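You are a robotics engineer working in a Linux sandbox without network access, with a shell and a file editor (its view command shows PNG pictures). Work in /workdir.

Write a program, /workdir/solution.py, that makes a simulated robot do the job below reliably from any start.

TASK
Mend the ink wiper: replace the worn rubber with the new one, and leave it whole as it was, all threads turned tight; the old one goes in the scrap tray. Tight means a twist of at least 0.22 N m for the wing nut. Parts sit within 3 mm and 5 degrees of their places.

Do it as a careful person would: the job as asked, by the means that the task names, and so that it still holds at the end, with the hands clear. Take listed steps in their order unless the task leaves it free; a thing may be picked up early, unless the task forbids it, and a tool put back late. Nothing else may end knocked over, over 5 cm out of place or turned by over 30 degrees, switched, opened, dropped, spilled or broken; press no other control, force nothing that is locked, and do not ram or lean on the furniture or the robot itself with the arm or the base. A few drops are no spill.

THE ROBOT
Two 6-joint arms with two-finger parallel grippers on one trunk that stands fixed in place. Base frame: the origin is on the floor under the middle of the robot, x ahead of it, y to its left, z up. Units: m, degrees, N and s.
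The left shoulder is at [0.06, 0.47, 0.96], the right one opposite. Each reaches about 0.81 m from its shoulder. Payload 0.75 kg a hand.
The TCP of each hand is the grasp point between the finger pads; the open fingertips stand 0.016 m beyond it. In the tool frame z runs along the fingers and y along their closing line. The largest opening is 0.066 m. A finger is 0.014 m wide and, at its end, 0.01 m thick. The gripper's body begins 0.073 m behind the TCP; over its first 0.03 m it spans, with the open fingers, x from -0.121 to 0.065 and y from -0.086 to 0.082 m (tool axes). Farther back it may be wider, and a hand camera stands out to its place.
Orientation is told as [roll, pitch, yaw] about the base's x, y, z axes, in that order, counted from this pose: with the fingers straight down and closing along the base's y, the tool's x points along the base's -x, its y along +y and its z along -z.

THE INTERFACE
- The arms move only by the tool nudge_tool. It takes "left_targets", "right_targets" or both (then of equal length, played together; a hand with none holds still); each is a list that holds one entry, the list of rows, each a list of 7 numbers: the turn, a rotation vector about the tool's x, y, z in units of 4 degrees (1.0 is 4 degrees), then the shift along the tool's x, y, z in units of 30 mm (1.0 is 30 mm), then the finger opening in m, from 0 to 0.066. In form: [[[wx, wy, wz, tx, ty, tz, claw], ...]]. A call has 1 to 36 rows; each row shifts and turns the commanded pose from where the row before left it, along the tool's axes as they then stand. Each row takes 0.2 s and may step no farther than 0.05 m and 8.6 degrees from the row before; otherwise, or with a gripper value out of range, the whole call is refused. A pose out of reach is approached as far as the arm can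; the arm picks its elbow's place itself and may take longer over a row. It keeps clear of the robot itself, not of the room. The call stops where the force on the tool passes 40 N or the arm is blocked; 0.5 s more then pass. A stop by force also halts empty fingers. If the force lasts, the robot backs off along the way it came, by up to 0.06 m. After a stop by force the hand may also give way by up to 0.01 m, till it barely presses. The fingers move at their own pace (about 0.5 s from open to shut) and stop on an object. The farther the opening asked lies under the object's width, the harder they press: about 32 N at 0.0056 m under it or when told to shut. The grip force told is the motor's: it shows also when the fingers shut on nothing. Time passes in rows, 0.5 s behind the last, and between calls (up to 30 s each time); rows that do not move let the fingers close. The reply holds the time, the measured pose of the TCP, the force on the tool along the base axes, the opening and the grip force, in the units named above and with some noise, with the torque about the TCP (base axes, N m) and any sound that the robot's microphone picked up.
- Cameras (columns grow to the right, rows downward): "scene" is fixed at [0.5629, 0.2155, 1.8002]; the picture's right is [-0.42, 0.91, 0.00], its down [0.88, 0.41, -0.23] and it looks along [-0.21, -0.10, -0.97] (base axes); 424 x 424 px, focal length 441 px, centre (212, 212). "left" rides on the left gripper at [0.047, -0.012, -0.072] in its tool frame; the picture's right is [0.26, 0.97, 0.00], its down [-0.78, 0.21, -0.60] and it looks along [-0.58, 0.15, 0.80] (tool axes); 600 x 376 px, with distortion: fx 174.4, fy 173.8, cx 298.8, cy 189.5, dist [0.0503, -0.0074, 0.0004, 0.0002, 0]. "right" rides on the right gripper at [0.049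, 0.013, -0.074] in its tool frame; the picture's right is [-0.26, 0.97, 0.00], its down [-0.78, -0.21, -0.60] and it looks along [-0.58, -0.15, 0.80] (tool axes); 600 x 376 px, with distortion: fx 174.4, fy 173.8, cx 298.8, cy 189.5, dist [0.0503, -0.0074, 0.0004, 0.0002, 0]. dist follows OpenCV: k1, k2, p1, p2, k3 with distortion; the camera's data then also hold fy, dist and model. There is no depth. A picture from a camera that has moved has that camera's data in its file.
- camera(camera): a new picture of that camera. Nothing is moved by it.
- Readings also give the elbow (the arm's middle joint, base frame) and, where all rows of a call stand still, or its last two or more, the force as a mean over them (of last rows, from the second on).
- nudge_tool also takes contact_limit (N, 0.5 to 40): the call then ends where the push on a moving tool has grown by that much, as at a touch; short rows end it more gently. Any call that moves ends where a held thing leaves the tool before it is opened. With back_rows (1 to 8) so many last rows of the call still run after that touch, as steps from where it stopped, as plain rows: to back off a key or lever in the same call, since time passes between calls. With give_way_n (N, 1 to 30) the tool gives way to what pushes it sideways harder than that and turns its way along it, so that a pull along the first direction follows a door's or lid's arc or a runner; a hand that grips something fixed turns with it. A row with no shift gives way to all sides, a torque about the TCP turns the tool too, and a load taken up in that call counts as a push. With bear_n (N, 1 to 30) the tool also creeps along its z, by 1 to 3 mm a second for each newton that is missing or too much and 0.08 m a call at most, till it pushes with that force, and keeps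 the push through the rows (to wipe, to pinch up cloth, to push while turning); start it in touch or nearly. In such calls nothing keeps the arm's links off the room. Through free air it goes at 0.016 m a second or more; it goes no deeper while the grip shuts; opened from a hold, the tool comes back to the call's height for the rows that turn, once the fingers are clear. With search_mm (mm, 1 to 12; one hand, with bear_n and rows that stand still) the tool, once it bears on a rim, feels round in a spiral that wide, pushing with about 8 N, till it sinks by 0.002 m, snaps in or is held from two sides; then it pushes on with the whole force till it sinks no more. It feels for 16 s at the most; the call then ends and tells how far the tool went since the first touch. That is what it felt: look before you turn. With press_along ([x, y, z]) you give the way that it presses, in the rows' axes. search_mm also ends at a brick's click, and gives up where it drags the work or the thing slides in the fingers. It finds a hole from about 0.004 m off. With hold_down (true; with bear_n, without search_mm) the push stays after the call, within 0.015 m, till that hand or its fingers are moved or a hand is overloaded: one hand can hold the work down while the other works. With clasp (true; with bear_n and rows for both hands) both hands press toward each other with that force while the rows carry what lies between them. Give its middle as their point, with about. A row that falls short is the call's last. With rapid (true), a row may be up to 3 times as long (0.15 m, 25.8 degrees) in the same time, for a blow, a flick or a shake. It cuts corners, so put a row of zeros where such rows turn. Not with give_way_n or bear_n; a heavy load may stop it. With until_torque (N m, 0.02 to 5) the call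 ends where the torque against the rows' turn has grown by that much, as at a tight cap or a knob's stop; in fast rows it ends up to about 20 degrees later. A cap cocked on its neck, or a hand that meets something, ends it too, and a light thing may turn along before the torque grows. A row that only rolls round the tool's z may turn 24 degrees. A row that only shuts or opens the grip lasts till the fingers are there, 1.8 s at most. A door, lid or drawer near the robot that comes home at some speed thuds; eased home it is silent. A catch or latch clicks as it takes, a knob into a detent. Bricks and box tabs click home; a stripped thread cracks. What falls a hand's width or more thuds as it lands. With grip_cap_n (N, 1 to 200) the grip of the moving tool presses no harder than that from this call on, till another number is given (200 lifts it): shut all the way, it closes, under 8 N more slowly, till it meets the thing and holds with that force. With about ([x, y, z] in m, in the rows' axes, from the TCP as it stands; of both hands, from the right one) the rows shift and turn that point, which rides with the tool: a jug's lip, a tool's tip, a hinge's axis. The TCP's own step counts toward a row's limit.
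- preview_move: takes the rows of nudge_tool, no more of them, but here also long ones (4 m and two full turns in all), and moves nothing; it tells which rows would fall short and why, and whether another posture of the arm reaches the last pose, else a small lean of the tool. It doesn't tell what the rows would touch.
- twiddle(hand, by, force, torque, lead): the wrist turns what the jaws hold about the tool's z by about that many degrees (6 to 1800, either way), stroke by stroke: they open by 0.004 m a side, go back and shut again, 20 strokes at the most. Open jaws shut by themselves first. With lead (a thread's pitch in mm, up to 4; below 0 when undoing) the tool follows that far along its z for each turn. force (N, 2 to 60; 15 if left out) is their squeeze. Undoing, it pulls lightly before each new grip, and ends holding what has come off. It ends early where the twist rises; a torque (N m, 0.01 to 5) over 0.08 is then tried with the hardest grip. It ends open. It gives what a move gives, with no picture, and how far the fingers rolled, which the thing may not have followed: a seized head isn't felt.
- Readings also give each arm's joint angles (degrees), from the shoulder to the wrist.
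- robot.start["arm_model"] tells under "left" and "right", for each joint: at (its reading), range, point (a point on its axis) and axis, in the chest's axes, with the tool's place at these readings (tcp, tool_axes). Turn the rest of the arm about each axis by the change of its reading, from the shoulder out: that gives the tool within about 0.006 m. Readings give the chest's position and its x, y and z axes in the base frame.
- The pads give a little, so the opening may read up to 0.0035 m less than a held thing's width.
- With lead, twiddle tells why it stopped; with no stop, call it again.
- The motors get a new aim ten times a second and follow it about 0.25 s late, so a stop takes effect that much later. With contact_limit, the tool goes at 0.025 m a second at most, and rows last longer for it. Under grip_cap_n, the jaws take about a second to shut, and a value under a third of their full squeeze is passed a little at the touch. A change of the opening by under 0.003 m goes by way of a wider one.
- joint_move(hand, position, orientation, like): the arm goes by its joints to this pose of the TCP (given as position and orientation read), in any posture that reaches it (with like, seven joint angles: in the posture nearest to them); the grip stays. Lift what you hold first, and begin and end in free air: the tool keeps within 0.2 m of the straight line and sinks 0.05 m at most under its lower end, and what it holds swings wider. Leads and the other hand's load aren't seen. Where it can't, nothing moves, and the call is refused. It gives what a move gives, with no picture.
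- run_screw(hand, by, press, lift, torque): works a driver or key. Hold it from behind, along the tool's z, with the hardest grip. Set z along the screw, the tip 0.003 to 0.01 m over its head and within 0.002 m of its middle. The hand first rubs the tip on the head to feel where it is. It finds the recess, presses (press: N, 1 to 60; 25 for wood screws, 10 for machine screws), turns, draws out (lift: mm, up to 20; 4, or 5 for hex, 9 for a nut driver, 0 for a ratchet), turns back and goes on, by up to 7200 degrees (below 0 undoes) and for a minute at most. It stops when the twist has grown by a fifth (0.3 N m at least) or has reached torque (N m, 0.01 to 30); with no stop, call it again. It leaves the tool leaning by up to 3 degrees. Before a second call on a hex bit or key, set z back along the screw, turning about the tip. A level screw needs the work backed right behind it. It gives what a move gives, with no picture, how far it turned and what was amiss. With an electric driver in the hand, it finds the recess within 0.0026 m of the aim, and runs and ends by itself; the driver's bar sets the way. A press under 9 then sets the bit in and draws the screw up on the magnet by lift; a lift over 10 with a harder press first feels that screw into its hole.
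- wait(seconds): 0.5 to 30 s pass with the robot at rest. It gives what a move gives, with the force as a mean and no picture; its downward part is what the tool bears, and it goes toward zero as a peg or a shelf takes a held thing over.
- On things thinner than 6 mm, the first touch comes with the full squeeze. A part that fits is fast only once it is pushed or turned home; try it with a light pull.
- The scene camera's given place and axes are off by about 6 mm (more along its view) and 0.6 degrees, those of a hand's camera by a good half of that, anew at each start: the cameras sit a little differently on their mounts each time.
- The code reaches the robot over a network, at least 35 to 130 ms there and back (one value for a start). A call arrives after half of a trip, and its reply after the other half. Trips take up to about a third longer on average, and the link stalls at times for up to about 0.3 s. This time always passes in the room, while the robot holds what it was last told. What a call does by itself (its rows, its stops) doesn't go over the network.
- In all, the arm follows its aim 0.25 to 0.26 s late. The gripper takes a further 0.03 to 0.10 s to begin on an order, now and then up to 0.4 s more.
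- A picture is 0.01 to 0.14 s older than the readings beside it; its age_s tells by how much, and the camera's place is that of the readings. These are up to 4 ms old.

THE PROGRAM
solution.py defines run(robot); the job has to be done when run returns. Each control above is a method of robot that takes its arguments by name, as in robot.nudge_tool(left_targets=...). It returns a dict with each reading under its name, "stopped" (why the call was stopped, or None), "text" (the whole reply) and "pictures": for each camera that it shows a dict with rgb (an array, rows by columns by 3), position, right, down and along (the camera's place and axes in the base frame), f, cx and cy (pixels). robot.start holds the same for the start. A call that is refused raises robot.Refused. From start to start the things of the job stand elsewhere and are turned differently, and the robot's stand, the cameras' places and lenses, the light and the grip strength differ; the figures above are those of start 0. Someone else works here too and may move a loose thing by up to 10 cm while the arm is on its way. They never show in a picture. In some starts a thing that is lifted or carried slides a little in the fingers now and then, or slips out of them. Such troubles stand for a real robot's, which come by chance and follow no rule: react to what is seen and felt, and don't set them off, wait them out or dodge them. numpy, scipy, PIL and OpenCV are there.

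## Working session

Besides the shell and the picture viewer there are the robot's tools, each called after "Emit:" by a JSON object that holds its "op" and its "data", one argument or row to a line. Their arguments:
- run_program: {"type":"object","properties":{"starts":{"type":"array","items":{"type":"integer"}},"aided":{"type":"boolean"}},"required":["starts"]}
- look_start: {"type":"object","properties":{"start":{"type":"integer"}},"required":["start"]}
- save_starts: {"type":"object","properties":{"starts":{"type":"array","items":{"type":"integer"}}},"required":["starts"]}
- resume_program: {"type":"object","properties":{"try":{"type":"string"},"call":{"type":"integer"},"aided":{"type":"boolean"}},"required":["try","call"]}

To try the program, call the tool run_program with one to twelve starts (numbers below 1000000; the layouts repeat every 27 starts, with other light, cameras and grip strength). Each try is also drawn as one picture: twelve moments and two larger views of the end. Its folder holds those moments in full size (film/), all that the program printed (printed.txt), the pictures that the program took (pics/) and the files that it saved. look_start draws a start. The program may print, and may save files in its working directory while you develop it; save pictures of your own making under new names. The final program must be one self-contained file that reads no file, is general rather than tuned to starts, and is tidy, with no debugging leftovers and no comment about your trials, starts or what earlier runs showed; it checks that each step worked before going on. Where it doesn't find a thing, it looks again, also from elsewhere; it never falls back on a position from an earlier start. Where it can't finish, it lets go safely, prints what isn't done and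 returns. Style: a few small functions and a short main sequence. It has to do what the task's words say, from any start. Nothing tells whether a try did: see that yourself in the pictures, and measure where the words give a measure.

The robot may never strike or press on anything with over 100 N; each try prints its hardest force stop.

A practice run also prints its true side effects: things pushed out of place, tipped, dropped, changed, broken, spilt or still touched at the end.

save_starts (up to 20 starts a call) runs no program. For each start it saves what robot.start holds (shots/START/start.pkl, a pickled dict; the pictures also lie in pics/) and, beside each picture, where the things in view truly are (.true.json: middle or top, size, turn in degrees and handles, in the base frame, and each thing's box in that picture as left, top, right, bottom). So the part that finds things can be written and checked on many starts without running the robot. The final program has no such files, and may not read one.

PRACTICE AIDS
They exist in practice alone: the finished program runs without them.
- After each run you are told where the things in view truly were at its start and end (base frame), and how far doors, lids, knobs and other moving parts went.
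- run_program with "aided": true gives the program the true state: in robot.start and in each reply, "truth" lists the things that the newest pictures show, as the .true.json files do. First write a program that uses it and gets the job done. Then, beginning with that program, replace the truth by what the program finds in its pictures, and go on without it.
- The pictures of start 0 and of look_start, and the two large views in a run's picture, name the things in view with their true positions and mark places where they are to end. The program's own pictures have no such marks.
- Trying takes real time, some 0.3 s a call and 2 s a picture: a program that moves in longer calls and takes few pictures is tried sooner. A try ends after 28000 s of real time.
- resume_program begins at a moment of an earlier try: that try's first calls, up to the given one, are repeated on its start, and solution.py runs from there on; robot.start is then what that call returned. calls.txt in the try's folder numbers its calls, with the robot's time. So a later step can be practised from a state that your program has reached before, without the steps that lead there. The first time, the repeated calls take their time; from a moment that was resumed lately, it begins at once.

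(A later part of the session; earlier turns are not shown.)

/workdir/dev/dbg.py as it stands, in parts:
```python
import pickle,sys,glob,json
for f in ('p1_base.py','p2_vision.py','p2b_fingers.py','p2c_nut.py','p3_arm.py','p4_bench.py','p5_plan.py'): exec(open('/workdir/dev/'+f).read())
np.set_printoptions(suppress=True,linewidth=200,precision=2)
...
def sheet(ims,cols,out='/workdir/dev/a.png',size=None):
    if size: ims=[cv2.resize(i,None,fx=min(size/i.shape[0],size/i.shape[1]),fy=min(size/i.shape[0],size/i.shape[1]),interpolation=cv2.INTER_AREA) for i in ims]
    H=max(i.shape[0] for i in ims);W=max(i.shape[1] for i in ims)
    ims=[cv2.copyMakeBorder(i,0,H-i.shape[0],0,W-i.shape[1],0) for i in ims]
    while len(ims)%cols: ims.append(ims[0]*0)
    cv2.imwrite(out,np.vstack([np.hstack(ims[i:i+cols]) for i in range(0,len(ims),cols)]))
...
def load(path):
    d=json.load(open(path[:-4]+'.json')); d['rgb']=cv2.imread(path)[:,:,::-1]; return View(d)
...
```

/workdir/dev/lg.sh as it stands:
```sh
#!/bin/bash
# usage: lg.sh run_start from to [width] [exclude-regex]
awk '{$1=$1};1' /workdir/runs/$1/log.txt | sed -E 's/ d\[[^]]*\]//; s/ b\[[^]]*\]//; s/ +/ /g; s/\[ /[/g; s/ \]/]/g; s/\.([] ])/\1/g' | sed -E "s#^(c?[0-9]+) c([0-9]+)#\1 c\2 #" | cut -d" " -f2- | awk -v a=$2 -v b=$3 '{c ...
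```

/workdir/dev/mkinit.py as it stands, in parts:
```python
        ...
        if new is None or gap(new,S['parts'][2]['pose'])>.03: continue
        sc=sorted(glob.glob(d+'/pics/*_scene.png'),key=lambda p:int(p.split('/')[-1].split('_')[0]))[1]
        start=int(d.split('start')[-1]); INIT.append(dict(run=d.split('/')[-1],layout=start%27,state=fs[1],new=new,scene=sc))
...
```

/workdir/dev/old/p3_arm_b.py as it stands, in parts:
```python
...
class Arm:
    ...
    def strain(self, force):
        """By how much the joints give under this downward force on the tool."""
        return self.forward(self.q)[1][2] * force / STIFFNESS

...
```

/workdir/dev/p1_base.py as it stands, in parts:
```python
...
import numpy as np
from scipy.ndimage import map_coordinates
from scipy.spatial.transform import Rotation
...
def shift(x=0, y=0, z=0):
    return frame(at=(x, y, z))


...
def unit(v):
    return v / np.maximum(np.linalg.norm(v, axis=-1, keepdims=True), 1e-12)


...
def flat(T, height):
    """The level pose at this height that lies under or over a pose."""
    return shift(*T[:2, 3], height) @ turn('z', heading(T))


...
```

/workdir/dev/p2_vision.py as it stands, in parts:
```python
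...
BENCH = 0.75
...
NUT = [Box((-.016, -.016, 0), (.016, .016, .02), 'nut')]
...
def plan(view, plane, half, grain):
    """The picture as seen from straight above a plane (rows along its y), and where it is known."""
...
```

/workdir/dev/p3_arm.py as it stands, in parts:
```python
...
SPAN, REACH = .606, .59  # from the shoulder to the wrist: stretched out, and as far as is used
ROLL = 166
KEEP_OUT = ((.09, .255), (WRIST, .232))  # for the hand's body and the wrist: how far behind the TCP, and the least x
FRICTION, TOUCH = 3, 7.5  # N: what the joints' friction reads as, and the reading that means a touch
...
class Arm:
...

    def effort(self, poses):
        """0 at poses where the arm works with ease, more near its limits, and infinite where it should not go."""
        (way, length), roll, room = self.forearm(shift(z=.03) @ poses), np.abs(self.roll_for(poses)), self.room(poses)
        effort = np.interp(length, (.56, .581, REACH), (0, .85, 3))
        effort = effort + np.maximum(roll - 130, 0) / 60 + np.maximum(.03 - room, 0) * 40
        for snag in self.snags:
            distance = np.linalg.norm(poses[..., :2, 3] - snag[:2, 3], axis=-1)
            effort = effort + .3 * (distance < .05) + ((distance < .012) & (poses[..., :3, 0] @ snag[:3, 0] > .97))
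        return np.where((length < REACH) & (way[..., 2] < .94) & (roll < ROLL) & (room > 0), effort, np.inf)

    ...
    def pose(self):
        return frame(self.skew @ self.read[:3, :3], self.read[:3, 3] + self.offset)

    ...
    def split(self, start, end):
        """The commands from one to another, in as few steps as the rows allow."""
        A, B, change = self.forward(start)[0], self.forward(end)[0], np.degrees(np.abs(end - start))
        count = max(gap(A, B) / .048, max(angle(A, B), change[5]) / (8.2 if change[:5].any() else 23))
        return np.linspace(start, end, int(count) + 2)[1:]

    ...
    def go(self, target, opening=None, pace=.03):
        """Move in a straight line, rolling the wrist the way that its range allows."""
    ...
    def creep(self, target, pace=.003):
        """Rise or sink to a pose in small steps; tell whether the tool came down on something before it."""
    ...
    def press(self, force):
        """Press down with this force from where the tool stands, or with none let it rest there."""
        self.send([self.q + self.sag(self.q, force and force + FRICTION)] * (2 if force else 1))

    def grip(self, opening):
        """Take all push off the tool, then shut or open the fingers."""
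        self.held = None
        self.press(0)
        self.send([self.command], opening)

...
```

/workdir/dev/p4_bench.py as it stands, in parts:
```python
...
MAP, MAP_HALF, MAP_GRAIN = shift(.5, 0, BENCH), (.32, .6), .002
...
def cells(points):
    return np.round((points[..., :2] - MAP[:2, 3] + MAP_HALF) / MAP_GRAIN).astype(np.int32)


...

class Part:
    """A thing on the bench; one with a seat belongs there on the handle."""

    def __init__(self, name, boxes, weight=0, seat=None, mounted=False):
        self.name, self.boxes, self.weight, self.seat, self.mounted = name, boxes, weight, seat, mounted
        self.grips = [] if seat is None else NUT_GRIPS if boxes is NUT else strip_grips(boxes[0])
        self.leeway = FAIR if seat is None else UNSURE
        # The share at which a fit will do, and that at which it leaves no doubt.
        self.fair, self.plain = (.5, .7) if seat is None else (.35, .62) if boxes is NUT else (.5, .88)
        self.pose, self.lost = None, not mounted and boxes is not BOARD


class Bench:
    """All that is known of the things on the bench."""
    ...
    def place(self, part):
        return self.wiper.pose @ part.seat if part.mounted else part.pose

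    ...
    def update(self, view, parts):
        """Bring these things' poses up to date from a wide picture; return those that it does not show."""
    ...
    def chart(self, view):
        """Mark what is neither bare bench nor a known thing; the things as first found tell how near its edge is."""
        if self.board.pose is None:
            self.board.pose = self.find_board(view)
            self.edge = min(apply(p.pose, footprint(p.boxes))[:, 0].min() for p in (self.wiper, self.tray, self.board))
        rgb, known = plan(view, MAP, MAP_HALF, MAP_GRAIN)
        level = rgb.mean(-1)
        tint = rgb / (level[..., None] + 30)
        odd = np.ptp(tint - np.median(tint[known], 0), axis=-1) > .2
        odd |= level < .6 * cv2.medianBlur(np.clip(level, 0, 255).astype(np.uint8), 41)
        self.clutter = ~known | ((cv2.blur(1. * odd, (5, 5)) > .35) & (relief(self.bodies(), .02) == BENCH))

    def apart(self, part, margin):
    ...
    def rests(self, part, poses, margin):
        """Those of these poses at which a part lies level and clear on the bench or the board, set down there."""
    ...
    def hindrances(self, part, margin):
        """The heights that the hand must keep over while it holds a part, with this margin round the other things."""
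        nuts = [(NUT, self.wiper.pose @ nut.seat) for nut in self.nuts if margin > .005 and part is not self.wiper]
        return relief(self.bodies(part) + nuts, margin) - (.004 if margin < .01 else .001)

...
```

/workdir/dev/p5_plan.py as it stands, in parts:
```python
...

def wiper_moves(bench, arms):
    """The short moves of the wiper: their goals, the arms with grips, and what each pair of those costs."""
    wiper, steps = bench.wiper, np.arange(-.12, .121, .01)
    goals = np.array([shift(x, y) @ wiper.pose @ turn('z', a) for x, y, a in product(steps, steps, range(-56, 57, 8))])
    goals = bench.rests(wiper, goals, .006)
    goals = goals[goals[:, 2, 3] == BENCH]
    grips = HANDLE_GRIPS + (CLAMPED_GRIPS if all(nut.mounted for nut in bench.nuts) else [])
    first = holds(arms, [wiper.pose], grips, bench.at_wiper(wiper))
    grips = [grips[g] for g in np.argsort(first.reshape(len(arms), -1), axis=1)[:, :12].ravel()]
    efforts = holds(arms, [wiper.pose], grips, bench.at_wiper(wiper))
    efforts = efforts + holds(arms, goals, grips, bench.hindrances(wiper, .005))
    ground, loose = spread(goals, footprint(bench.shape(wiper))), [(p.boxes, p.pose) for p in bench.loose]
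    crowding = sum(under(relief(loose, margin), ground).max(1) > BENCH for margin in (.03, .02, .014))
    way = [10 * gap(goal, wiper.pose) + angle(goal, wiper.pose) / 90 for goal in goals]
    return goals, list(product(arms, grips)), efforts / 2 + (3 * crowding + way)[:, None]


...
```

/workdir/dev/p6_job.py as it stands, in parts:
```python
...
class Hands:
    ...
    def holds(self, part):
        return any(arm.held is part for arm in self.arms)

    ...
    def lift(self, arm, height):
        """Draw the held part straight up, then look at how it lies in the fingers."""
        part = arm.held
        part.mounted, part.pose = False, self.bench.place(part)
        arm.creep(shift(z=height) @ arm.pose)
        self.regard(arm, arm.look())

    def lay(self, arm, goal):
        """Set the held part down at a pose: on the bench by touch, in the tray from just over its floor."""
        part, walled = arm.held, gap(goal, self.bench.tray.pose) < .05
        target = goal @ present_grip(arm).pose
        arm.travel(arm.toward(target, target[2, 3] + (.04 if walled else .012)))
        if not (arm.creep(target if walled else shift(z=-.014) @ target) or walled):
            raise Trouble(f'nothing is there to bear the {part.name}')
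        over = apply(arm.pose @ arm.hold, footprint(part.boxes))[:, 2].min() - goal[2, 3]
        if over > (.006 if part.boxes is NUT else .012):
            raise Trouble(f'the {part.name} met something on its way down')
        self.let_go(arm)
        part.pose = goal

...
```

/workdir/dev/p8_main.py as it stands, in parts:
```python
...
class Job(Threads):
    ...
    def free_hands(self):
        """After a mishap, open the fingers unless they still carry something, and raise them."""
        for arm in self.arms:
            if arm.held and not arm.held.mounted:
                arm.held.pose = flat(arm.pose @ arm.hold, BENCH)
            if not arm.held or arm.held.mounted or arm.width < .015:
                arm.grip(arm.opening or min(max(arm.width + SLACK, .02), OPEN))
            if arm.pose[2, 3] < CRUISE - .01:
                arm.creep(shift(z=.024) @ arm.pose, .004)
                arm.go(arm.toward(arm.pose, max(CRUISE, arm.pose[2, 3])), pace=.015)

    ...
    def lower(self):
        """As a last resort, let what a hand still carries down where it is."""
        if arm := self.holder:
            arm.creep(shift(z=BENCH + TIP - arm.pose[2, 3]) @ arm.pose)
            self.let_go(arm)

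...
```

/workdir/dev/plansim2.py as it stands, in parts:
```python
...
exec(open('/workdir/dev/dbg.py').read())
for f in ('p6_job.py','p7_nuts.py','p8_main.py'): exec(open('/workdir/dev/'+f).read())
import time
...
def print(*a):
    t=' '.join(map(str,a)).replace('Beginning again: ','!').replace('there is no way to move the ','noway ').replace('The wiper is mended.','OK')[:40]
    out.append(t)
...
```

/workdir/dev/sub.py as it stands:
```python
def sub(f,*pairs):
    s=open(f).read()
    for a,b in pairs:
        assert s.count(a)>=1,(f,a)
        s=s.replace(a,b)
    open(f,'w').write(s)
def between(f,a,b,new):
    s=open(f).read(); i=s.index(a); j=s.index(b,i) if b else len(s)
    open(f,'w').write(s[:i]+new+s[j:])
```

```bash
cd /workdir/dev; for r in 036_start279 036_start333 036_start306; do echo == $r; ./lg.sh $r 25 125 130 'locate|mount' | head -28; done
```

```text
== 036_start279
c27  true_up -> [-10.2 1.1 -0.6 -0.3 -2.7 0.7] [-8.7 4.9 -0.1 0 1.5 -5] board [531.7 334 -88] spares[551 331 759]y-87.0t0 edge 0.4
c27  ===== put_by wing nut0
c27  survey
c28  wiper_leg left g3.8 [76.9 -13.8 0 0 0 40]
c28  examine wiper
c30  wiper_leg right g1.1 [76.9 -13.7 0 0 0 40]
c30  take right wiper g1.1
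c46  creep 61.8>35.2 of 36.7 [-0.2 1.4 0.1] tilt0.4
c49  closed w25.1 [15.1 -0.6 35]
c58  creep 35.0>44.4 of 45.0 [-1.4 -0.6 0.1] tilt0.3
c59  regard [-0.4 0.2 0 0.2 -0 -0.2] s0.98 n96 k4 rel [-1.6 0.1 9.2 -0 0.2 -0.2] true
c60  lay right
c70  creep 32.9>34.3 of 22.7 TOUCH [0.3 -1.1 -0.1] tilt5.1
c70  release lead 0.51 T 0.0 F [-3.5, -4.5, 3.9] w 0.0254
c79  creep 34.1>49.9 of 50.1 [0.5 0.5 0.2] tilt1.1
c80  examine wing nut0
c82  unscrew wing nut0
c82  approach wing nut0 1
c82  examine wing nut0
c88  size_up -> [26 0.6] fit z 26.5 s0.75 true [-55.4 0.7 35 0]t0 [54.6 0.8 35 0]t0
c88  poise left wing nut0 1 0
c90  size_up -> [26 -0.6] fit z 25.9 s0.76 true [-55.4 0.7 35 0]t0 [54.6 0.8 35 0]t0
c100  creep 72.2>47.8 of 48.0 [1 -0.7 0.1] tilt0.6
c105  wind -> False roll 43 z 26.5 w32.5 T-0.1 F[3.6, -2.7, 11.6]
c109  size_up -> [26.5 177.5] fit z 26.2 s0.78 true [-55.4 -0.3 36 178]t0 [54.6 -0.2 35 0]t0
c111  creep 46.7>49.0 of 48.5 [-0.2 0.8 0.1] tilt1.4
c115  wind -> False roll 42 z 27.0 w32.8 T-0.06 F[-0.4, 0.2, 9.0]
c121  creep 46.7>52.0 of 49.0 [-0.9 0.4 -0.2] tilt2.2
== 036_start333
c26  true_up -> [-8.9 1.6 0.4 -0.3 -2.7 1.5] [-5.8 4.6 -0.8 -0 1.6 -3.9] board [533.7 343.9 -87] spares[551 331 759]y-87.0t0 edge 
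c26  ===== put_by wing nut0
c26  survey
c27  wiper_leg left g3.8 [84.4 -8.9 0 0 0 40]
c27  examine wiper
c29  wiper_leg right g1.1 [76.7 -14.9 0 0 0 40]
c29  take right wiper g1.1
c46  creep 63.3>36.5 of 36.7 [-0.2 -0.5 0.1] tilt0.5
c51  closed w25.1 [13.7 0.1 38.8]
c58  creep 38.8>50.2 of 48.8 [-0.6 -0.5 -0] tilt0.4
c59  regard [0 0.3 -1.1 0 0.1 -0.1] s0.97 n83 k4 rel [-1.5 0.1 11.5 -0.2 -0 -0.1] true
c60  lay right
c73  creep 38.0>35.2 of 25.7 TOUCH [0.7 -2.1 -0.1] tilt6.7
c73  release lead 0.17 T -0.11 F [-6.1, -4.5, 4.3] w 0.0248
c82  creep 35.0>50.7 of 51.0 [-0.3 0.8 0.2] tilt1.3
c83  examine wing nut0
c85  unscrew wing nut0
c85  approach wing nut0 1
c85  examine wing nut0
c91  size_up -> [26 0.6] fit z 26.0 s0.68 true [-55.4 0.7 35 0]t0 [54.6 0.8 35 0]t0
c91  poise left wing nut0 1 0
c93  size_up -> [26 -1.2] fit z 26.3 s0.72 true [-55.4 0.7 35 0]t0 [54.6 0.8 35 0]t0
c106  creep 69.8>47.6 of 48.0 [0.3 -0.3 0] tilt0.9
c110  wind -> False roll 42 z 26.5 w32.2 T-0.01 F[2.3, -2.3, 11.6]
c114  size_up -> [26.5 177.8] fit z 26.7 s0.72 true [-55.4 0.7 36 179]t0 [54.6 0.8 35 0]t0
c117  creep 46.8>48.4 of 48.5 [-0.9 0.9 -0] tilt1.4
c122  wind -> False roll 42 z 27.0 w32.4 T-0.01 F[2.1, -2.1, 12.0]
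== 036_start306
c26  true_up -> [-7.8 -12.6 -0 -0.3 -2.6 1.7] [-4.3 -9.6 0.1 -0.1 1.7 -4] board [539.7 328 -87] spares[551 331 759]y-87.0t0 edge 0
c26  ===== put_by wing nut0
c26  survey
c27  wiper_leg right g1.1 [84.4 -8.9 0 0 0 40]
c27  examine wiper
c29  wiper_leg right g1.1 [84.4 -8.7 0 0 0 40]
c29  take right wiper g1.1
c46  creep 55.4>34.5 of 36.7 [0.3 0.4 0.3] tilt1.1
c47  creep 34.5>38.5 of 36.7 [-1.4 -0.6 0.2] tilt1.4
c50  creep 39.0>34.5 of 36.7 [-0.1 -0 -0] tilt0.7
c52  closed w25.1 [15 -0.3 34.5]
c61  TROUBLE something holds the right hand back
c61  free_hands
c68  STOP stopped in row 1 (right hand): the force on the tool passed its limit at 40 N (the readings are from after the
c68  TROUBLE the right arm was stopped: stopped in row 1 (right hand): the force on the tool passed its limit at 40 N (the reading
c68  free_hands
c74  STOP stopped in row 1 (right hand): the force on the tool passed its limit at 40 N (the readings are from after the
c74  TROUBLE the right arm was stopped: stopped in row 1 (right hand): the force on the tool passed its limit at 40 N (the reading
c74  free_hands
c78  STOP stopped in row 1 (right hand): the force on the tool passed its limit at 40 N (the readings are from after the
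c78  TROUBLE the right arm was stopped: stopped in row 1 (right hand): the force on the tool passed its limit at 40 N (the reading
c78  free_hands
c82  STOP stopped in row 1 (right hand): the force on the tool passed its limit at 40 N (the readings are from after the
c82  TROUBLE the right arm was stopped: stopped in row 1 (right hand): the force on the tool passed its limit at 40 N (the reading
c82  free_hands
c89  STOP stopped in row 1 (right hand): the force on the tool passed its limit at 40 N (the readings are from after the
c89  TROUBLE the right arm was stopped: stopped in row 1 (right hand): the force on the tool passed its limit at 40 N (the reading
c89  free_hands
```

```bash
cd /workdir/dev; cat an80.py; python an80.py 036_start279 48 72 | cut -c1-190; python an80.py 036_start306 50 72 | cut -c1-190
```

```text
import pickle,sys,numpy as np
np.set_printoptions(suppress=True,precision=1,linewidth=200)
S=pickle.load(open(f'/workdir/runs/{sys.argv[1]}/sends.pkl','rb'))
for s in S:
    if int(sys.argv[2])<=s['call']<=int(sys.argv[3]): print(s['call'],s['by'],round((s['z']-.75)*1000,1),np.degrees(s['q']),np.degrees(s['command']-s['q']).round(1),s['F'],s['T'],s['held'])
48 press 34.7 [51.2 65.2 38.4 -1.3 47.5  3.5] [ 0.  -1.4 -0.4 -0.   0.3 -0. ] [1.1, 0.5, 1.2] [0.17, -0.01, -0.02] 
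49 grip 35.0 [51.3 65.1 38.3 -1.4 47.7  3.5] [-0.1 -1.4 -0.3  0.1  0.1  0.1] [1.2, 2.6, -0.4] [0.34, -0.19, 0.01] 
50 steer 35.4 [51.2 64.9 38.6 -1.1 48.   3.9] [-0.  -2.8 -0.6 -0.2 -0.2 -0.3] [1.2, 2.0, -4.5] [0.23, -0.24, 0.05] wiper
51 steer 35.8 [51.2 64.9 38.5 -1.2 47.8  3.3] [ 0.  -3.1 -0.7 -0.1 -0.6  0. ] [-2.4, -1.8, -6.3] [0.12, 0.05, -0.02] wiper
52 steer 35.8 [51.2 64.9 38.7 -1.2 47.5  3.3] [ 0.1 -3.3 -0.9 -0.   0.   0.4] [13.4, 16.6, -8.7] [-0.11, 0.23, -0.07] wiper
53 steer 38.1 [51.2 65.  38.  -1.3 48.4  3.3] [ 0.2 -3.7 -0.3  0.1 -0.9  0.5] [6.7, 8.7, -9.2] [-0.15, 0.1, 0.0] wiper
54 steer 37.7 [51.3 64.8 38.2 -1.1 48.7  3.7] [ 0.2 -3.8 -0.7 -0.1 -0.5  0.2] [2.0, 2.4, -9.9] [0.12, 0.02, 0.0] wiper
55 steer 40.2 [51.2 64.8 38.2 -1.1 47.7  3.6] [ 0.1 -4.  -0.8 -0.1 -0.  -0.1] [15.4, 19.5, -10.6] [-0.14, 0.19, -0.02] wiper
56 steer 39.7 [51.2 64.7 38.5 -1.1 47.5  3.6] [-0.  -4.3 -1.1 -0.1  0.8  0.3] [17.1, 20.9, -11.7] [-0.04, 0.04, 0.01] wiper
57 steer 38.7 [51.2 64.7 38.4 -1.  48.3  3.7] [-0.1 -4.6 -1.1 -0.1 -0.3  0.3] [6.0, 7.4, -12.1] [0.1, -0.07, 0.0] wiper
58 steer 44.4 [51.2 64.6 37.6 -1.  48.8  3.7] [-0.  -4.7 -0.3 -0.  -0.7 -0. ] [5.0, 7.2, -10.4] [0.07, -0.07, 0.0] wiper
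60 go 33.0 [45.5 52.9 62.6 25.7 48.7 64.9] [-0.4 -5.3  0.   0.5  0.3 -0.7] [19.2, 19.8, -12.3] [-0.23, -0.06, 0.19] wiper
61 go 32.9 [45.5 52.7 63.  25.9 48.3 64.9] [-0.2 -5.5  0.2 -0.1 -0.3 -1.3] [19.7, 21.9, -12.3] [-0.27, -0.01, 0.2] wiper
62 steer 35.1 [44.8 52.4 63.4 26.  47.2 65.1] [ 0.1 -3.3 -0.1  0.5 -0.4  0.3] [7.8, 7.8, -8.1] [-0.18, 0.13, 0.04] wiper
63 steer 35.5 [44.9 52.4 63.6 27.2 46.7 65.8] [ 0.4 -2.  -0.3  0.1 -0.1 -0.1] [4.9, 5.6, -3.7] [-0.17, 0.13, 0.08] wiper
64 steer 34.9 [44.9 52.4 63.8 27.4 46.8 66.3] [ 0.1 -1.6 -0.5  0.6  0.1  0.2] [-0.7, 0.5, -3.8] [-0.02, -0.07, -0.05] wiper
65 steer 36.0 [44.8 52.4 63.8 28.5 46.6 66.8] [-0.1 -1.3 -0.4  0.4 -0.4  0.1] [3.1, 3.3, -2.8] [-0.2, 0.13, 0.1] wiper
66 steer 36.5 [44.6 52.4 63.8 29.4 46.7 67.7] [-0.1 -1.  -0.4  0.4  0.1 -0.1] [1.0, 1.9, -2.3] [-0.04, -0.11, -0.04] wiper
67 steer 37.1 [44.3 52.4 63.8 30.1 47.2 68.5] [-0.  -0.7 -0.3  0.6  0.  -0.3] [-2.1, -1.2, 0.0] [-0.25, -0.29, -0.06] wiper
68 steer 37.0 [44.1 52.6 63.8 31.2 47.1 69. ] [ 0.  -0.5 -0.3  0.4  0.3 -0.7] [0.4, 0.6, 0.1] [-0.28, -0.32, 0.01] wiper
69 steer 35.8 [44.  52.7 63.9 31.7 47.2 69.7] [-0.1 -0.3 -0.4  0.7  0.5 -0.2] [2.1, 1.2, 0.5] [-0.27, -0.21, 0.09] wiper
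70 steer 34.3 [43.7 53.  63.8 32.8 47.6 70.5] [ 0.  -0.3 -0.3  0.6 -0.1 -0.5] [-3.5, -4.5, 3.9] [-0.31, -0.4, 0.0] wiper
71 press 34.2 [43.7 53.  63.8 32.8 47.6 70.5] [ 0.  -1.  -0.1  0.  -0.  -0. ] [-0.3, -1.5, 0.9] [0.17, -0.34, -0.22] 
72 grip 34.1 [43.7 53.  63.9 32.9 47.6 70.5] [ 0.  -1.  -0.2 -0.   0.  -0. ] [0.2, -0.6, 0.7] [0.08, -0.09, -0.11] 
50 steer 34.5 [51.3 64.5 39.7 -1.8 46.4  3.5] [ 0.2 -0.3 -0.6 -0.1 -0.3 -0.2] [-10.4, -12.3, 4.1] [0.11, 0.06, 0.07] 
51 press 34.5 [51.3 64.5 39.8 -1.8 46.3  3.5] [-0.  -0.7 -1.1  0.   0.1  0. ] [-7.2, -9.5, 0.0] [0.1, -0.15, 0.03] 
52 grip 34.5 [51.3 64.6 39.6 -1.8 46.5  3.4] [-0.  -0.8 -0.9 -0.1 -0.2  0.1] [-7.5, -9.8, -0.2] [0.31, -0.23, 0.0] 
53 steer 35.4 [51.3 64.5 39.5 -1.6 47.1  3.6] [ 0.  -2.3 -0.8 -0.1 -0.4 -0. ] [-4.2, -3.1, -5.1] [0.08, -0.15, -0.03] wiper
54 steer 35.6 [51.3 64.6 39.3 -1.6 47.3  3.4] [ 0.  -2.6 -0.6 -0.1 -0.6 -0. ] [7.2, 8.5, -6.3] [-0.12, 0.19, 0.0] wiper
55 steer 35.9 [51.3 64.4 39.5 -1.6 47.1  3.4] [ 0.  -2.8 -0.9 -0.  -0.1  0.3] [6.5, 7.8, -6.9] [0.06, 0.12, -0.01] wiper
56 steer 35.5 [51.3 64.5 39.5 -1.6 47.1  3.4] [ 0.  -3.1 -1.   0.  -0.1  0.4] [7.6, 8.9, -7.3] [0.02, -0.02, 0.04] wiper
57 steer 35.7 [51.3 64.4 39.6 -1.7 47.1  3.6] [-0.  -3.3 -1.2  0.1 -0.2  0.2] [1.6, 4.0, -8.9] [0.12, -0.03, -0.01] wiper
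58 steer 36.6 [51.3 64.5 39.3 -2.  46.9  2.8] [-0.  -3.7 -0.9  0.4 -0.5  0.5] [2.6, 2.7, -8.4] [0.14, 0.0, 0.0] wiper
59 steer 37.1 [51.3 64.5 39.3 -1.9 47.2  3. ] [ 0.1 -4.  -1.   0.3 -0.3  0.6] [4.9, 7.2, -9.5] [0.15, -0.02, 0.01] wiper
60 steer 37.5 [51.3 64.4 39.4 -1.8 47.1  3.3] [ 0.2 -4.2 -1.2  0.2  0.1  0.4] [15.1, 18.7, -11.4] [-0.06, 0.04, -0.05] wiper
61 steer 37.5 [51.4 64.4 39.4 -1.6 47.1  3.4] [ 0.1 -4.4 -1.4  0.   0.1  0.3] [15.4, 18.1, -12.1] [-0.17, 0.13, 0.04] wiper
62 press 267.6 [ 16.  -24.7 122.3  -0.9  85.5   2.2] [ 0.  -0.7 -0.7 -0.   0.1  0.1] [-1.1, -1.3, -2.9] [0.09, -0.18, 0.04] 
63 grip 267.8 [ 16.  -24.8 122.3  -1.   85.4   2.2] [ 0.  -0.6 -0.7 -0.   0.2  0.1] [-0.8, -0.5, -2.6] [0.1, -0.12, 0.0] 
64 steer 39.3 [51.3 64.2 39.2 -1.5 47.7  3.6] [ 0.1 -4.7 -1.3 -0.1 -0.4  0.2] [5.2, 7.5, -11.7] [0.1, -0.09, 0.05] wiper
65 steer 42.7 [51.4 64.2 38.7 -1.6 47.7  3.3] [ 0.1 -5.  -1.   0.1 -0.2  0. ] [10.2, 12.1, -12.5] [0.14, 0.04, 0.03] wiper
66 steer 43.1 [51.4 64.1 38.8 -1.6 47.9  3.4] [ 0.1 -5.3 -1.4  0.1  0.4  0.3] [19.3, 24.4, -14.4] [0.1, 0.06, -0.03] wiper
67 steer 42.2 [51.5 64.3 38.4 -1.7 49.   3.2] [ 0.  -5.8 -1.   0.2 -0.6  0.5] [13.4, 15.4, -15.3] [0.11, -0.02, -0.02] wiper
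69 press 268.5 [ 16.  -24.8 122.2  -1.   85.5   2.2] [ 0.  -0.5 -0.4  0.  -0.   0. ] [1.0, 0.3, 1.3] [-0.09, 0.13, -0.02] 
70 grip 268.4 [ 16.  -24.8 122.2  -1.   85.5   2.2] [-0.  -0.5 -0.4  0.  -0.   0. ] [0.6, 1.0, 1.6] [-0.09, 0.16, 0.0] 
71 steer 41.5 [51.5 64.2 38.6 -1.7 48.8  3.2] [-0.  -2.2 -0.4  0.1  0.   0.2] [7.2, 8.9, -9.1] [0.09, -0.03, 0.0] wiper
72 steer 43.1 [51.5 64.2 38.4 -1.5 49.1  3.4] [ 0.  -4.2 -0.5 -0.1 -0.3  0.1] [15.0, 18.4, -13.9] [-0.09, 0.19, -0.04] wiper
```

```bash
cd /workdir/dev; python - <<'P'
from sub import *
sub('p3_arm.py',
("ROLL = 166\n","LEVER = .605  # how far out from its shoulder an arm can lift the wiper\nROLL = 166\n"),
('''    def effort(self, poses):''','''    def overhang(self, poses):
        """How far, in x and y, these poses lie beyond where the arm can lift the wiper."""
        out = (poses[..., :3, 3] - self.offset - self.shoulder)[..., :2]
        return unit(out) * np.maximum(np.linalg.norm(out, axis=-1, keepdims=True) - LEVER, 0)

    def effort(self, poses):'''))
sub('p5_plan.py',
('''def wiper_moves(bench, arms):''','''def strain(bench, arm, grip, goals):
    """What the wiper's weight adds to the cost of moving it to these goals; from far out it must first be drawn in."""
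    start, ends = arm.overhang(bench.wiper.pose @ grip.pose), arm.overhang(goals @ grip.pose)
    barred = start.any() and not len(bench.rests(bench.wiper, shift(*-start) @ bench.wiper.pose[None], 0))
    return np.where(barred | (np.linalg.norm(ends, axis=1) > .01), np.inf, 50 * np.linalg.norm(start))


def wiper_moves(bench, arms):'''),
('''    efforts = efforts + holds(arms, goals, grips, bench.hindrances(wiper, .005))
''','''    efforts = efforts + holds(arms, goals, grips, bench.hindrances(wiper, .005))
    efforts += np.transpose([strain(bench, arm, grip, goals) for arm, grip in product(arms, grips)])
'''))
sub('p6_job.py',
('''        part.mounted, part.pose = False, self.bench.place(part)
        arm.creep(shift(z=height) @ arm.pose)
''','''        part.mounted, part.pose = False, self.bench.place(part)
        if part is self.bench.wiper and arm.overhang(arm.pose).any():
            arm.go(shift(*-arm.overhang(arm.pose), .004) @ arm.pose, pace=.008)
        arm.creep(shift(z=height) @ arm.pose)
'''),
('''"""Draw the held part straight up, then look at how it lies in the fingers."""''','''"""Draw the held part straight up, a far wiper first inward; then look at how it lies in the fingers."""'''),
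('''        if over > (.006 if part.boxes is NUT else .012):
''','''        if over > (.006 if part.boxes is NUT else .012):
            arm.hold = shift(z=min(over, .01)) @ arm.hold  # or it has slid down in the fingers
'''))
sub('p8_main.py',
('''                arm.held.pose = flat(arm.pose @ arm.hold, BENCH)
''','''                arm.held.pose = flat(arm.pose @ arm.hold, BENCH)
            if arm.held is self.bench.wiper and (arm.pose @ arm.hold)[2, 3] < BENCH + .012:
                self.lower()
'''),
('''        """As a last resort, let what a hand still carries down where it is."""
        if arm := self.holder:
''','''        """Let what a hand still carries down where it is."""
        if arm := self.holder:
            arm.press(0)
'''))
P
cat dbg.py; ls /workdir/runs/036_start319/pics | grep scene.png | head -30; cat an73.py
```

```text
import pickle,sys,glob,json
for f in ('p1_base.py','p2_vision.py','p2b_fingers.py','p2c_nut.py','p3_arm.py','p4_bench.py','p5_plan.py'): exec(open('/workdir/dev/'+f).read())
np.set_printoptions(suppress=True,linewidth=200,precision=2)
def toolpose(rep,h): return shift(*rep[h+'_position'])@turn('xyz',rep[h+'_orientation'])@DOWN
def overlay(view,bodies,sc=3,im=None,crop=True,pad=25):
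    if im is None: im=cv2.resize(np.clip(view.rgb[:,:,::-1],0,255).astype(np.uint8),None,fx=sc,fy=sc,interpolation=cv2.INTER_CUBIC)
    al=[]
    for k,(boxes,pose) in enumerate(bodies):
        P,n,ch,alone=expected_edges(view,boxes,pose,[b for j,b in enumerate(bodies) if j!=k])
        P=P[:,:3]
        if not len(P): continue
        uv=view.pixels(apply(pose,P)); off,met=snap(view,uv,n,ch,2); al.append(uv)
        for q,m,o in zip(uv,met,off):
            cv2.circle(im,tuple(np.round(((q+.5)*sc-.5)*16).astype(int)),20,(255,0,0) if m and abs(o)<1 else (0,0,255) if m else (255,0,255),-1,cv2.LINE_AA,4)
    if crop and al:
        al=np.vstack(al); lo=np.maximum(al.min(0)-pad,0)*sc; hi=(al.max(0)+pad)*sc
        im=im[int(lo[1]):int(hi[1]),int(lo[0]):int(hi[0])]
    return im
def sheet(ims,cols,out='/workdir/dev/a.png',size=None):
    if size: ims=[cv2.resize(i,None,fx=min(size/i.shape[0],size/i.shape[1]),fy=min(size/i.shape[0],size/i.shape[1]),interpolation=cv2.INTER_AREA) for i in ims]
    H=max(i.shape[0] for i in ims);W=max(i.shape[1] for i in ims)
    ims=[cv2.copyMakeBorder(i,0,H-i.shape[0],0,W-i.shape[1],0) for i in ims]
    while len(ims)%cols: ims.append(ims[0]*0)
    cv2.imwrite(out,np.vstack([np.hstack(ims[i:i+cols]) for i in range(0,len(ims),cols)]))
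def six(T): return np.r_[T[:3,3]*1000,np.degrees(rotvec(T))]
def load(path):
    d=json.load(open(path[:-4]+'.json')); d['rgb']=cv2.imread(path)[:,:,::-1]; return View(d)
class Run:
    def __init__(s,d):
        s.d=d if d.startswith('/') else glob.glob('/workdir/runs/'+d+'*')[0]; s.S=pickle.load(open(s.d+'/shots.pkl','rb'))
        s.pics=sorted(glob.glob(s.d+'/pics/*_*.png'),key=lambda p:int(p.split('/')[-1].split('_')[0]))
    def view(r,s):
        own=[p for p in r.pics if p.endswith(s['side']+'.png') and not p.split('/')[-1].startswith('000')]
        v=load(own[[x['call'] for x in r.S if x['side']==s['side']].index(s['call'])]); v.pose=s['tool']@s['mount']; mask_fingers(v,s['tool'],s['width']); return v
    def at(r,c): return [x for x in r.S if x['call']==c][0]
def BX(bs): return [Box(*b) for b in bs]
def iview(i):
    v=View.__new__(View); v.__dict__.update(i['view']); v.rgb=v.rgb.astype(np.float32); v.clear=v.clear.astype(np.float32); return v
def restore(run,call):
    R=Run(run); f=max((p for p in glob.glob(R.d+'/state*.pkl') if int(p.split('state')[-1][:-4])<=call),key=lambda p:int(p.split('state')[-1][:-4])); S=pickle.load(open(f,'rb'))
    class Rb: start=S['start']
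    arms=[Arm(Rb,s) for s in('left','right')]; b=Bench()
    for p,d in zip(b.parts,S['parts']): p.__dict__.update(d)
    for a,d in zip(arms,S['arms']): a.__dict__.update(d)
    b.edge=S['edge']; return R,b,arms,[load(p) for p in R.pics if 'scene' in p][:]
000_scene.png
006_scene.png
031_scene.png
032_scene.png
1199_scene.png
1650_scene.png
1657_scene.png
1717_scene.png
1729_scene.png
1841_scene.png
306_scene.png
546_scene.png
604_scene.png
673_scene.png
751_scene.png
832_scene.png
exec(open('/workdir/dev/dbg.py').read())
from multiprocessing import Pool
I=pickle.load(open('nuts.pkl','rb'))
def one(n):
    i=I[n]; rng=np.random.default_rng(n); b=Bench(); part=b.nuts[0]; part.mounted=False; others=[(BX(x),p) for x,p in i['others']]
    T=[np.array(t['centre']) for t in i['truth']]
    if not T: return None
    t=min(T,key=lambda c:np.linalg.norm(c[:2]-i['guess'][:2,3])); out=[]; po=[]
    w=[p for x,p in others if len(x)>5 and x[0].stuff=='wood'][0]; b.wiper.pose=w; d=unit((w[:3,3]-t)*(1,1,0))*.08
    for mode in range(3):
        v=iview(i); part.pose=i['guess'] if mode==0 else flat(shift(*(t+d)),BENCH)
        if mode==2: cv2.circle(v.clear,tuple(v.pixels(t).round().astype(int).tolist()),45,0,-1)
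        f=b.locate(v,part,others,UNSURE,(NEAR,FAR)); out.append((f.share,np.linalg.norm(f.pose[:2,3]-t[:2])*1000,(f.pose[2,3]-BENCH)*1000,min(np.linalg.norm(f.pose[:2,3]-c[:2]) for c in T)*1000)); po.append(f.pose)
    return out,po
with Pool(2) as p: L=p.map(one,range(len(I)))
PO=[l and l[1] for l in L]; L=[l and l[0] for l in L]
idx=[n for n,l in enumerate(L) if l]; A=np.array([L[n] for n in idx])
for m,nm in enumerate(('as run','moved','hidden')):
    ok=A[:,m,1]<28; print(nm,'right',ok.sum(),'share',np.percentile(A[ok,m,0],[0,5,50]) if ok.any() else '','wrong',[(idx[k],round(A[k,m,0],2),round(A[k,m,2]),'other'*int(A[k,m,3]<28)) for k in np.flatnonzero(~ok&(A[:,m,0]>.35))],'none',(~ok&(A[:,m,0]<=.35)).sum())
ims=[]
for m in (1,2):
  for k in np.flatnonzero((A[:,m,1]>=28)&(A[:,m,0]>.35)):
    v=iview(I[idx[k]]); P=PO[idx[k]][m]; c=v.pixels(P[:3,3]).round().astype(int); im=cv2.resize(v.rgb[:,:,::-1].astype(np.uint8),None,fx=2,fy=2)
    cv2.drawContours(im,cv2.findContours(nut_outline(v,P,np.zeros(2),im.shape[:2],2),1,1)[0],-1,(0,255,0),1)
    im=cv2.copyMakeBorder(im,300,300,300,300,0)[2*c[1]+180:2*c[1]+420,2*c[0]+180:2*c[0]+420].copy(); cv2.putText(im,f'{m} {idx[k]} {A[k,m,0]:.2f}',(5,20),0,.6,(0,255,255),2); ims.append(im)
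if ims: sheet(ims[:28],7)
```

```bash
cd /workdir/dev; python - <<'P'
from sub import *
sub('p6_job.py',
('''        if over > (.006 if part.boxes is NUT else .012):
            arm.hold = shift(z=min(over, .01)) @ arm.hold  # or it has slid down in the fingers
''','''        if over > (.006 if part.boxes is NUT else .012):
            if part.boxes is NUT:  # it may have slid down in the fingers
                arm.hold = arm.hold @ shift(z=-min(over, .01))
'''))
P
cat > an93.py <<'P'
exec(open('/workdir/dev/dbg.py').read())
# chart on many runs
import os
runs=sys.argv[1:]
ims=[]
for r in runs:
    d=glob.glob('/workdir/runs/'+r)[0]
    f=sorted(glob.glob(d+'/state*.pkl'),key=lambda p:int(p.split('state')[-1][:-4]))[1]; S=pickle.load(open(f,'rb'))
    b=Bench()
    for p,dd in zip(b.parts,S['parts']): p.__dict__.update(dd)
    b.edge=S['edge']
    sc=sorted(glob.glob(d+'/pics/*_scene.png'),key=lambda p:int(p.split('/')[-1].split('_')[0]))
    v=load(sc[2]); b.chart(v)
    im=np.clip(plan(v,MAP,MAP_HALF,MAP_GRAIN)[0][:,:,::-1],0,255).astype(np.uint8).copy()
    cv2.drawContours(im,cv2.findContours(b.clutter.astype(np.uint8),1,1)[0],-1,(255,0,255),1)
    im=np.ascontiguousarray(np.rot90(im[::-1],1)); cv2.putText(im,r[-8:],(5,20),0,.6,(0,255,255),2); ims.append(im)
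sheet(ims,3)
P
python an93.py 036_start319 036_start275 036_start304 036_start306 036_start315 036_start329 036_start302 036_start318 036_start331
```

```text
(no output)
```

View /workdir/dev/a.png

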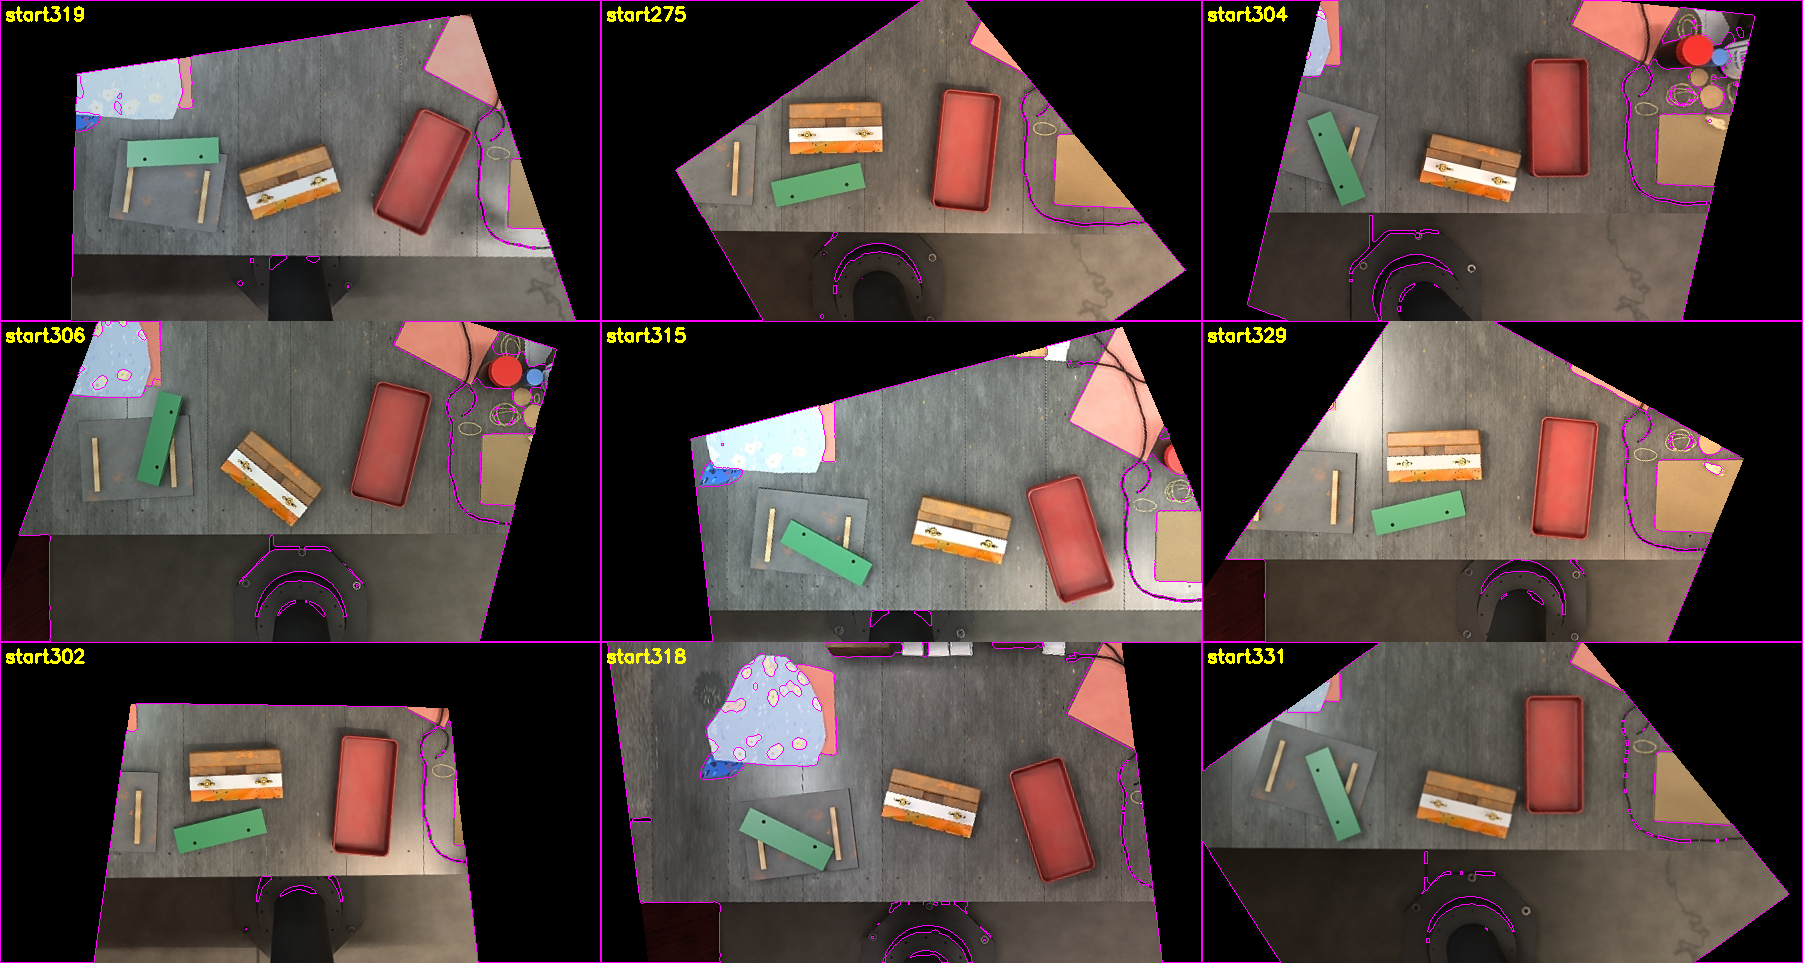

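```bash
cd /workdir/dev; python - <<'P'
from sub import *
sub('p4_bench.py',
('''        odd |= level < .6 * cv2.medianBlur(np.clip(level, 0, 255).astype(np.uint8), 41)
''','''        odd |= level < .6 * cv2.medianBlur(np.clip(level, 0, 255).astype(np.uint8), 41)
        odd |= pale_patches(rgb, known)
'''),
('''class Part:''','''def pale_patches(rgb, known):
    """Where a map shows bright ground with a sharp border, which glare has not."""
    smooth, square = cv2.medianBlur(np.clip(rgb, 0, 255).astype(np.uint8), 5), np.ones((3, 3))
    even = (cv2.dilate(smooth, square) < 1.1 * cv2.erode(smooth, square) + 4).all(-1) & known
    count, labels = cv2.connectedComponents(np.uint8(even), connectivity=4)
    level = rgb.mean(-1)
    bright = median(level, labels, range(count)) > 1.5 * np.median(level[known])
    return cv2.morphologyEx(np.uint8(even & bright[labels]), cv2.MORPH_CLOSE, np.ones((9, 9))) > 0


class Part:'''))
sub('p1_base.py',("import map_coordinates","import map_coordinates, median"))
P
python an93.py 036_start319 036_start275 036_start304 036_start306 036_start315 036_start329 036_start302 036_start318 036_start331
```

```text
(no output)
```

View /workdir/dev/a.png

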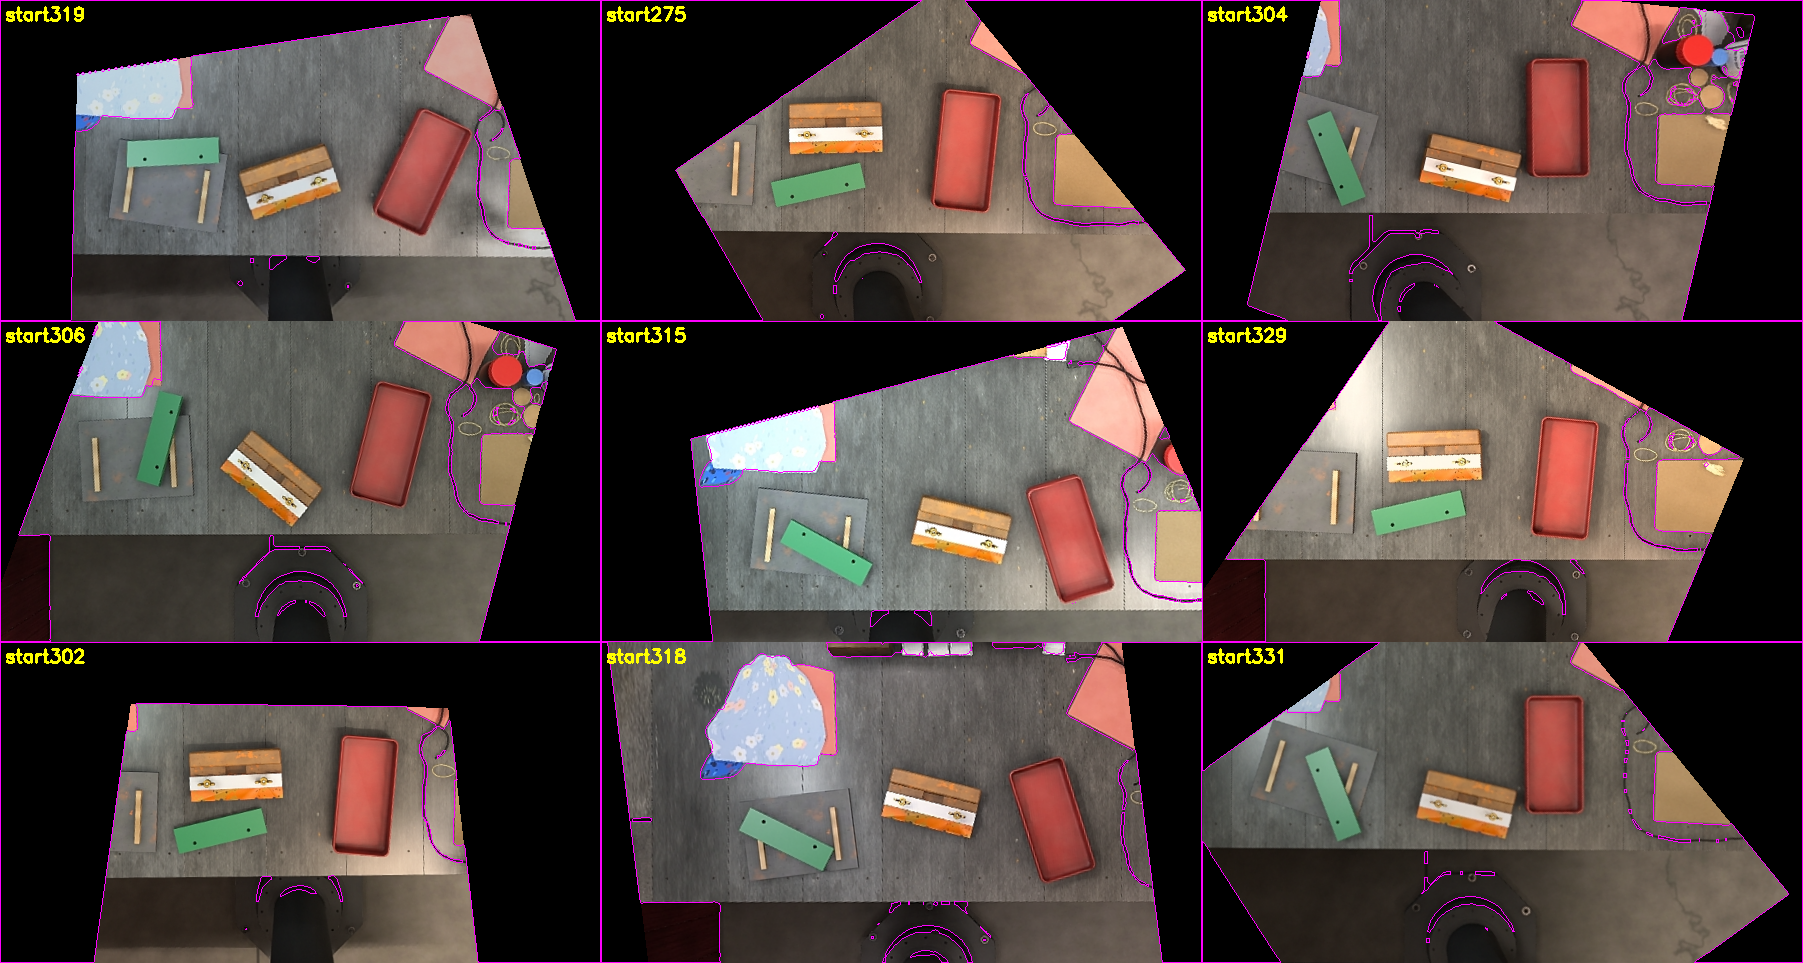

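```bash
cd /workdir/dev; cat > an94.py <<'P'
exec(open('/workdir/dev/dbg.py').read())
pp=pale_patches; rows=[]
for d in sorted(glob.glob('/workdir/runs/0[23]*_start*')):
    fs=sorted(glob.glob(d+'/state*.pkl'),key=lambda p:int(p.split('state')[-1][:-4]))
    sc=sorted(glob.glob(d+'/pics/*_scene.png'),key=lambda p:int(p.split('/')[-1].split('_')[0]))
    if len(fs)<2 or len(sc)<3: continue
    try:
        S=pickle.load(open(fs[1],'rb')); b=Bench()
        for p,dd in zip(b.parts,S['parts']): p.__dict__.update(dd)
        b.edge=S['edge']; v=load(sc[2])
        pale_patches=lambda r,k:k&False; b.chart(v); c0=b.clutter
        pale_patches=pp; b.chart(v); c1=b.clutter
    except Exception as e: continue
    lo,hi=cells(np.array([[b.edge,-.35],[b.edge+.18,.35]]))
    n=(c1&~c0)[lo[1]:hi[1],lo[0]:hi[0]].sum()
    im=np.clip(plan(v,MAP,MAP_HALF,MAP_GRAIN)[0][:,:,::-1],0,255).astype(np.uint8).copy()
    cv2.drawContours(im,cv2.findContours(b.clutter.astype(np.uint8),1,1)[0],-1,(255,0,255),1)
    im=np.ascontiguousarray(np.rot90(im[::-1],1)); cv2.putText(im,d[-12:],(5,20),0,.6,(0,255,255),2)
    rows.append((n,d[-12:],im))
rows.sort(key=lambda r:-r[0]); print(len(rows),[(int(r[0]),r[1]) for r in rows[:12]]); sheet([r[2] for r in rows[:6]],3)
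P
python an94.py
```

```text
76 [(2103, '/031_start90'), (893, '/028_start38'), (836, '/029_start71'), (768, '/029_start75'), (560, '/029_start78'), (493, '/028_start32'), (299, '/028_start49'), (277, '/029_start79'), (232, '/030_start78'), (168, '/029_start77'), (160, '/029_start64'), (99, '/028_start40')]
```

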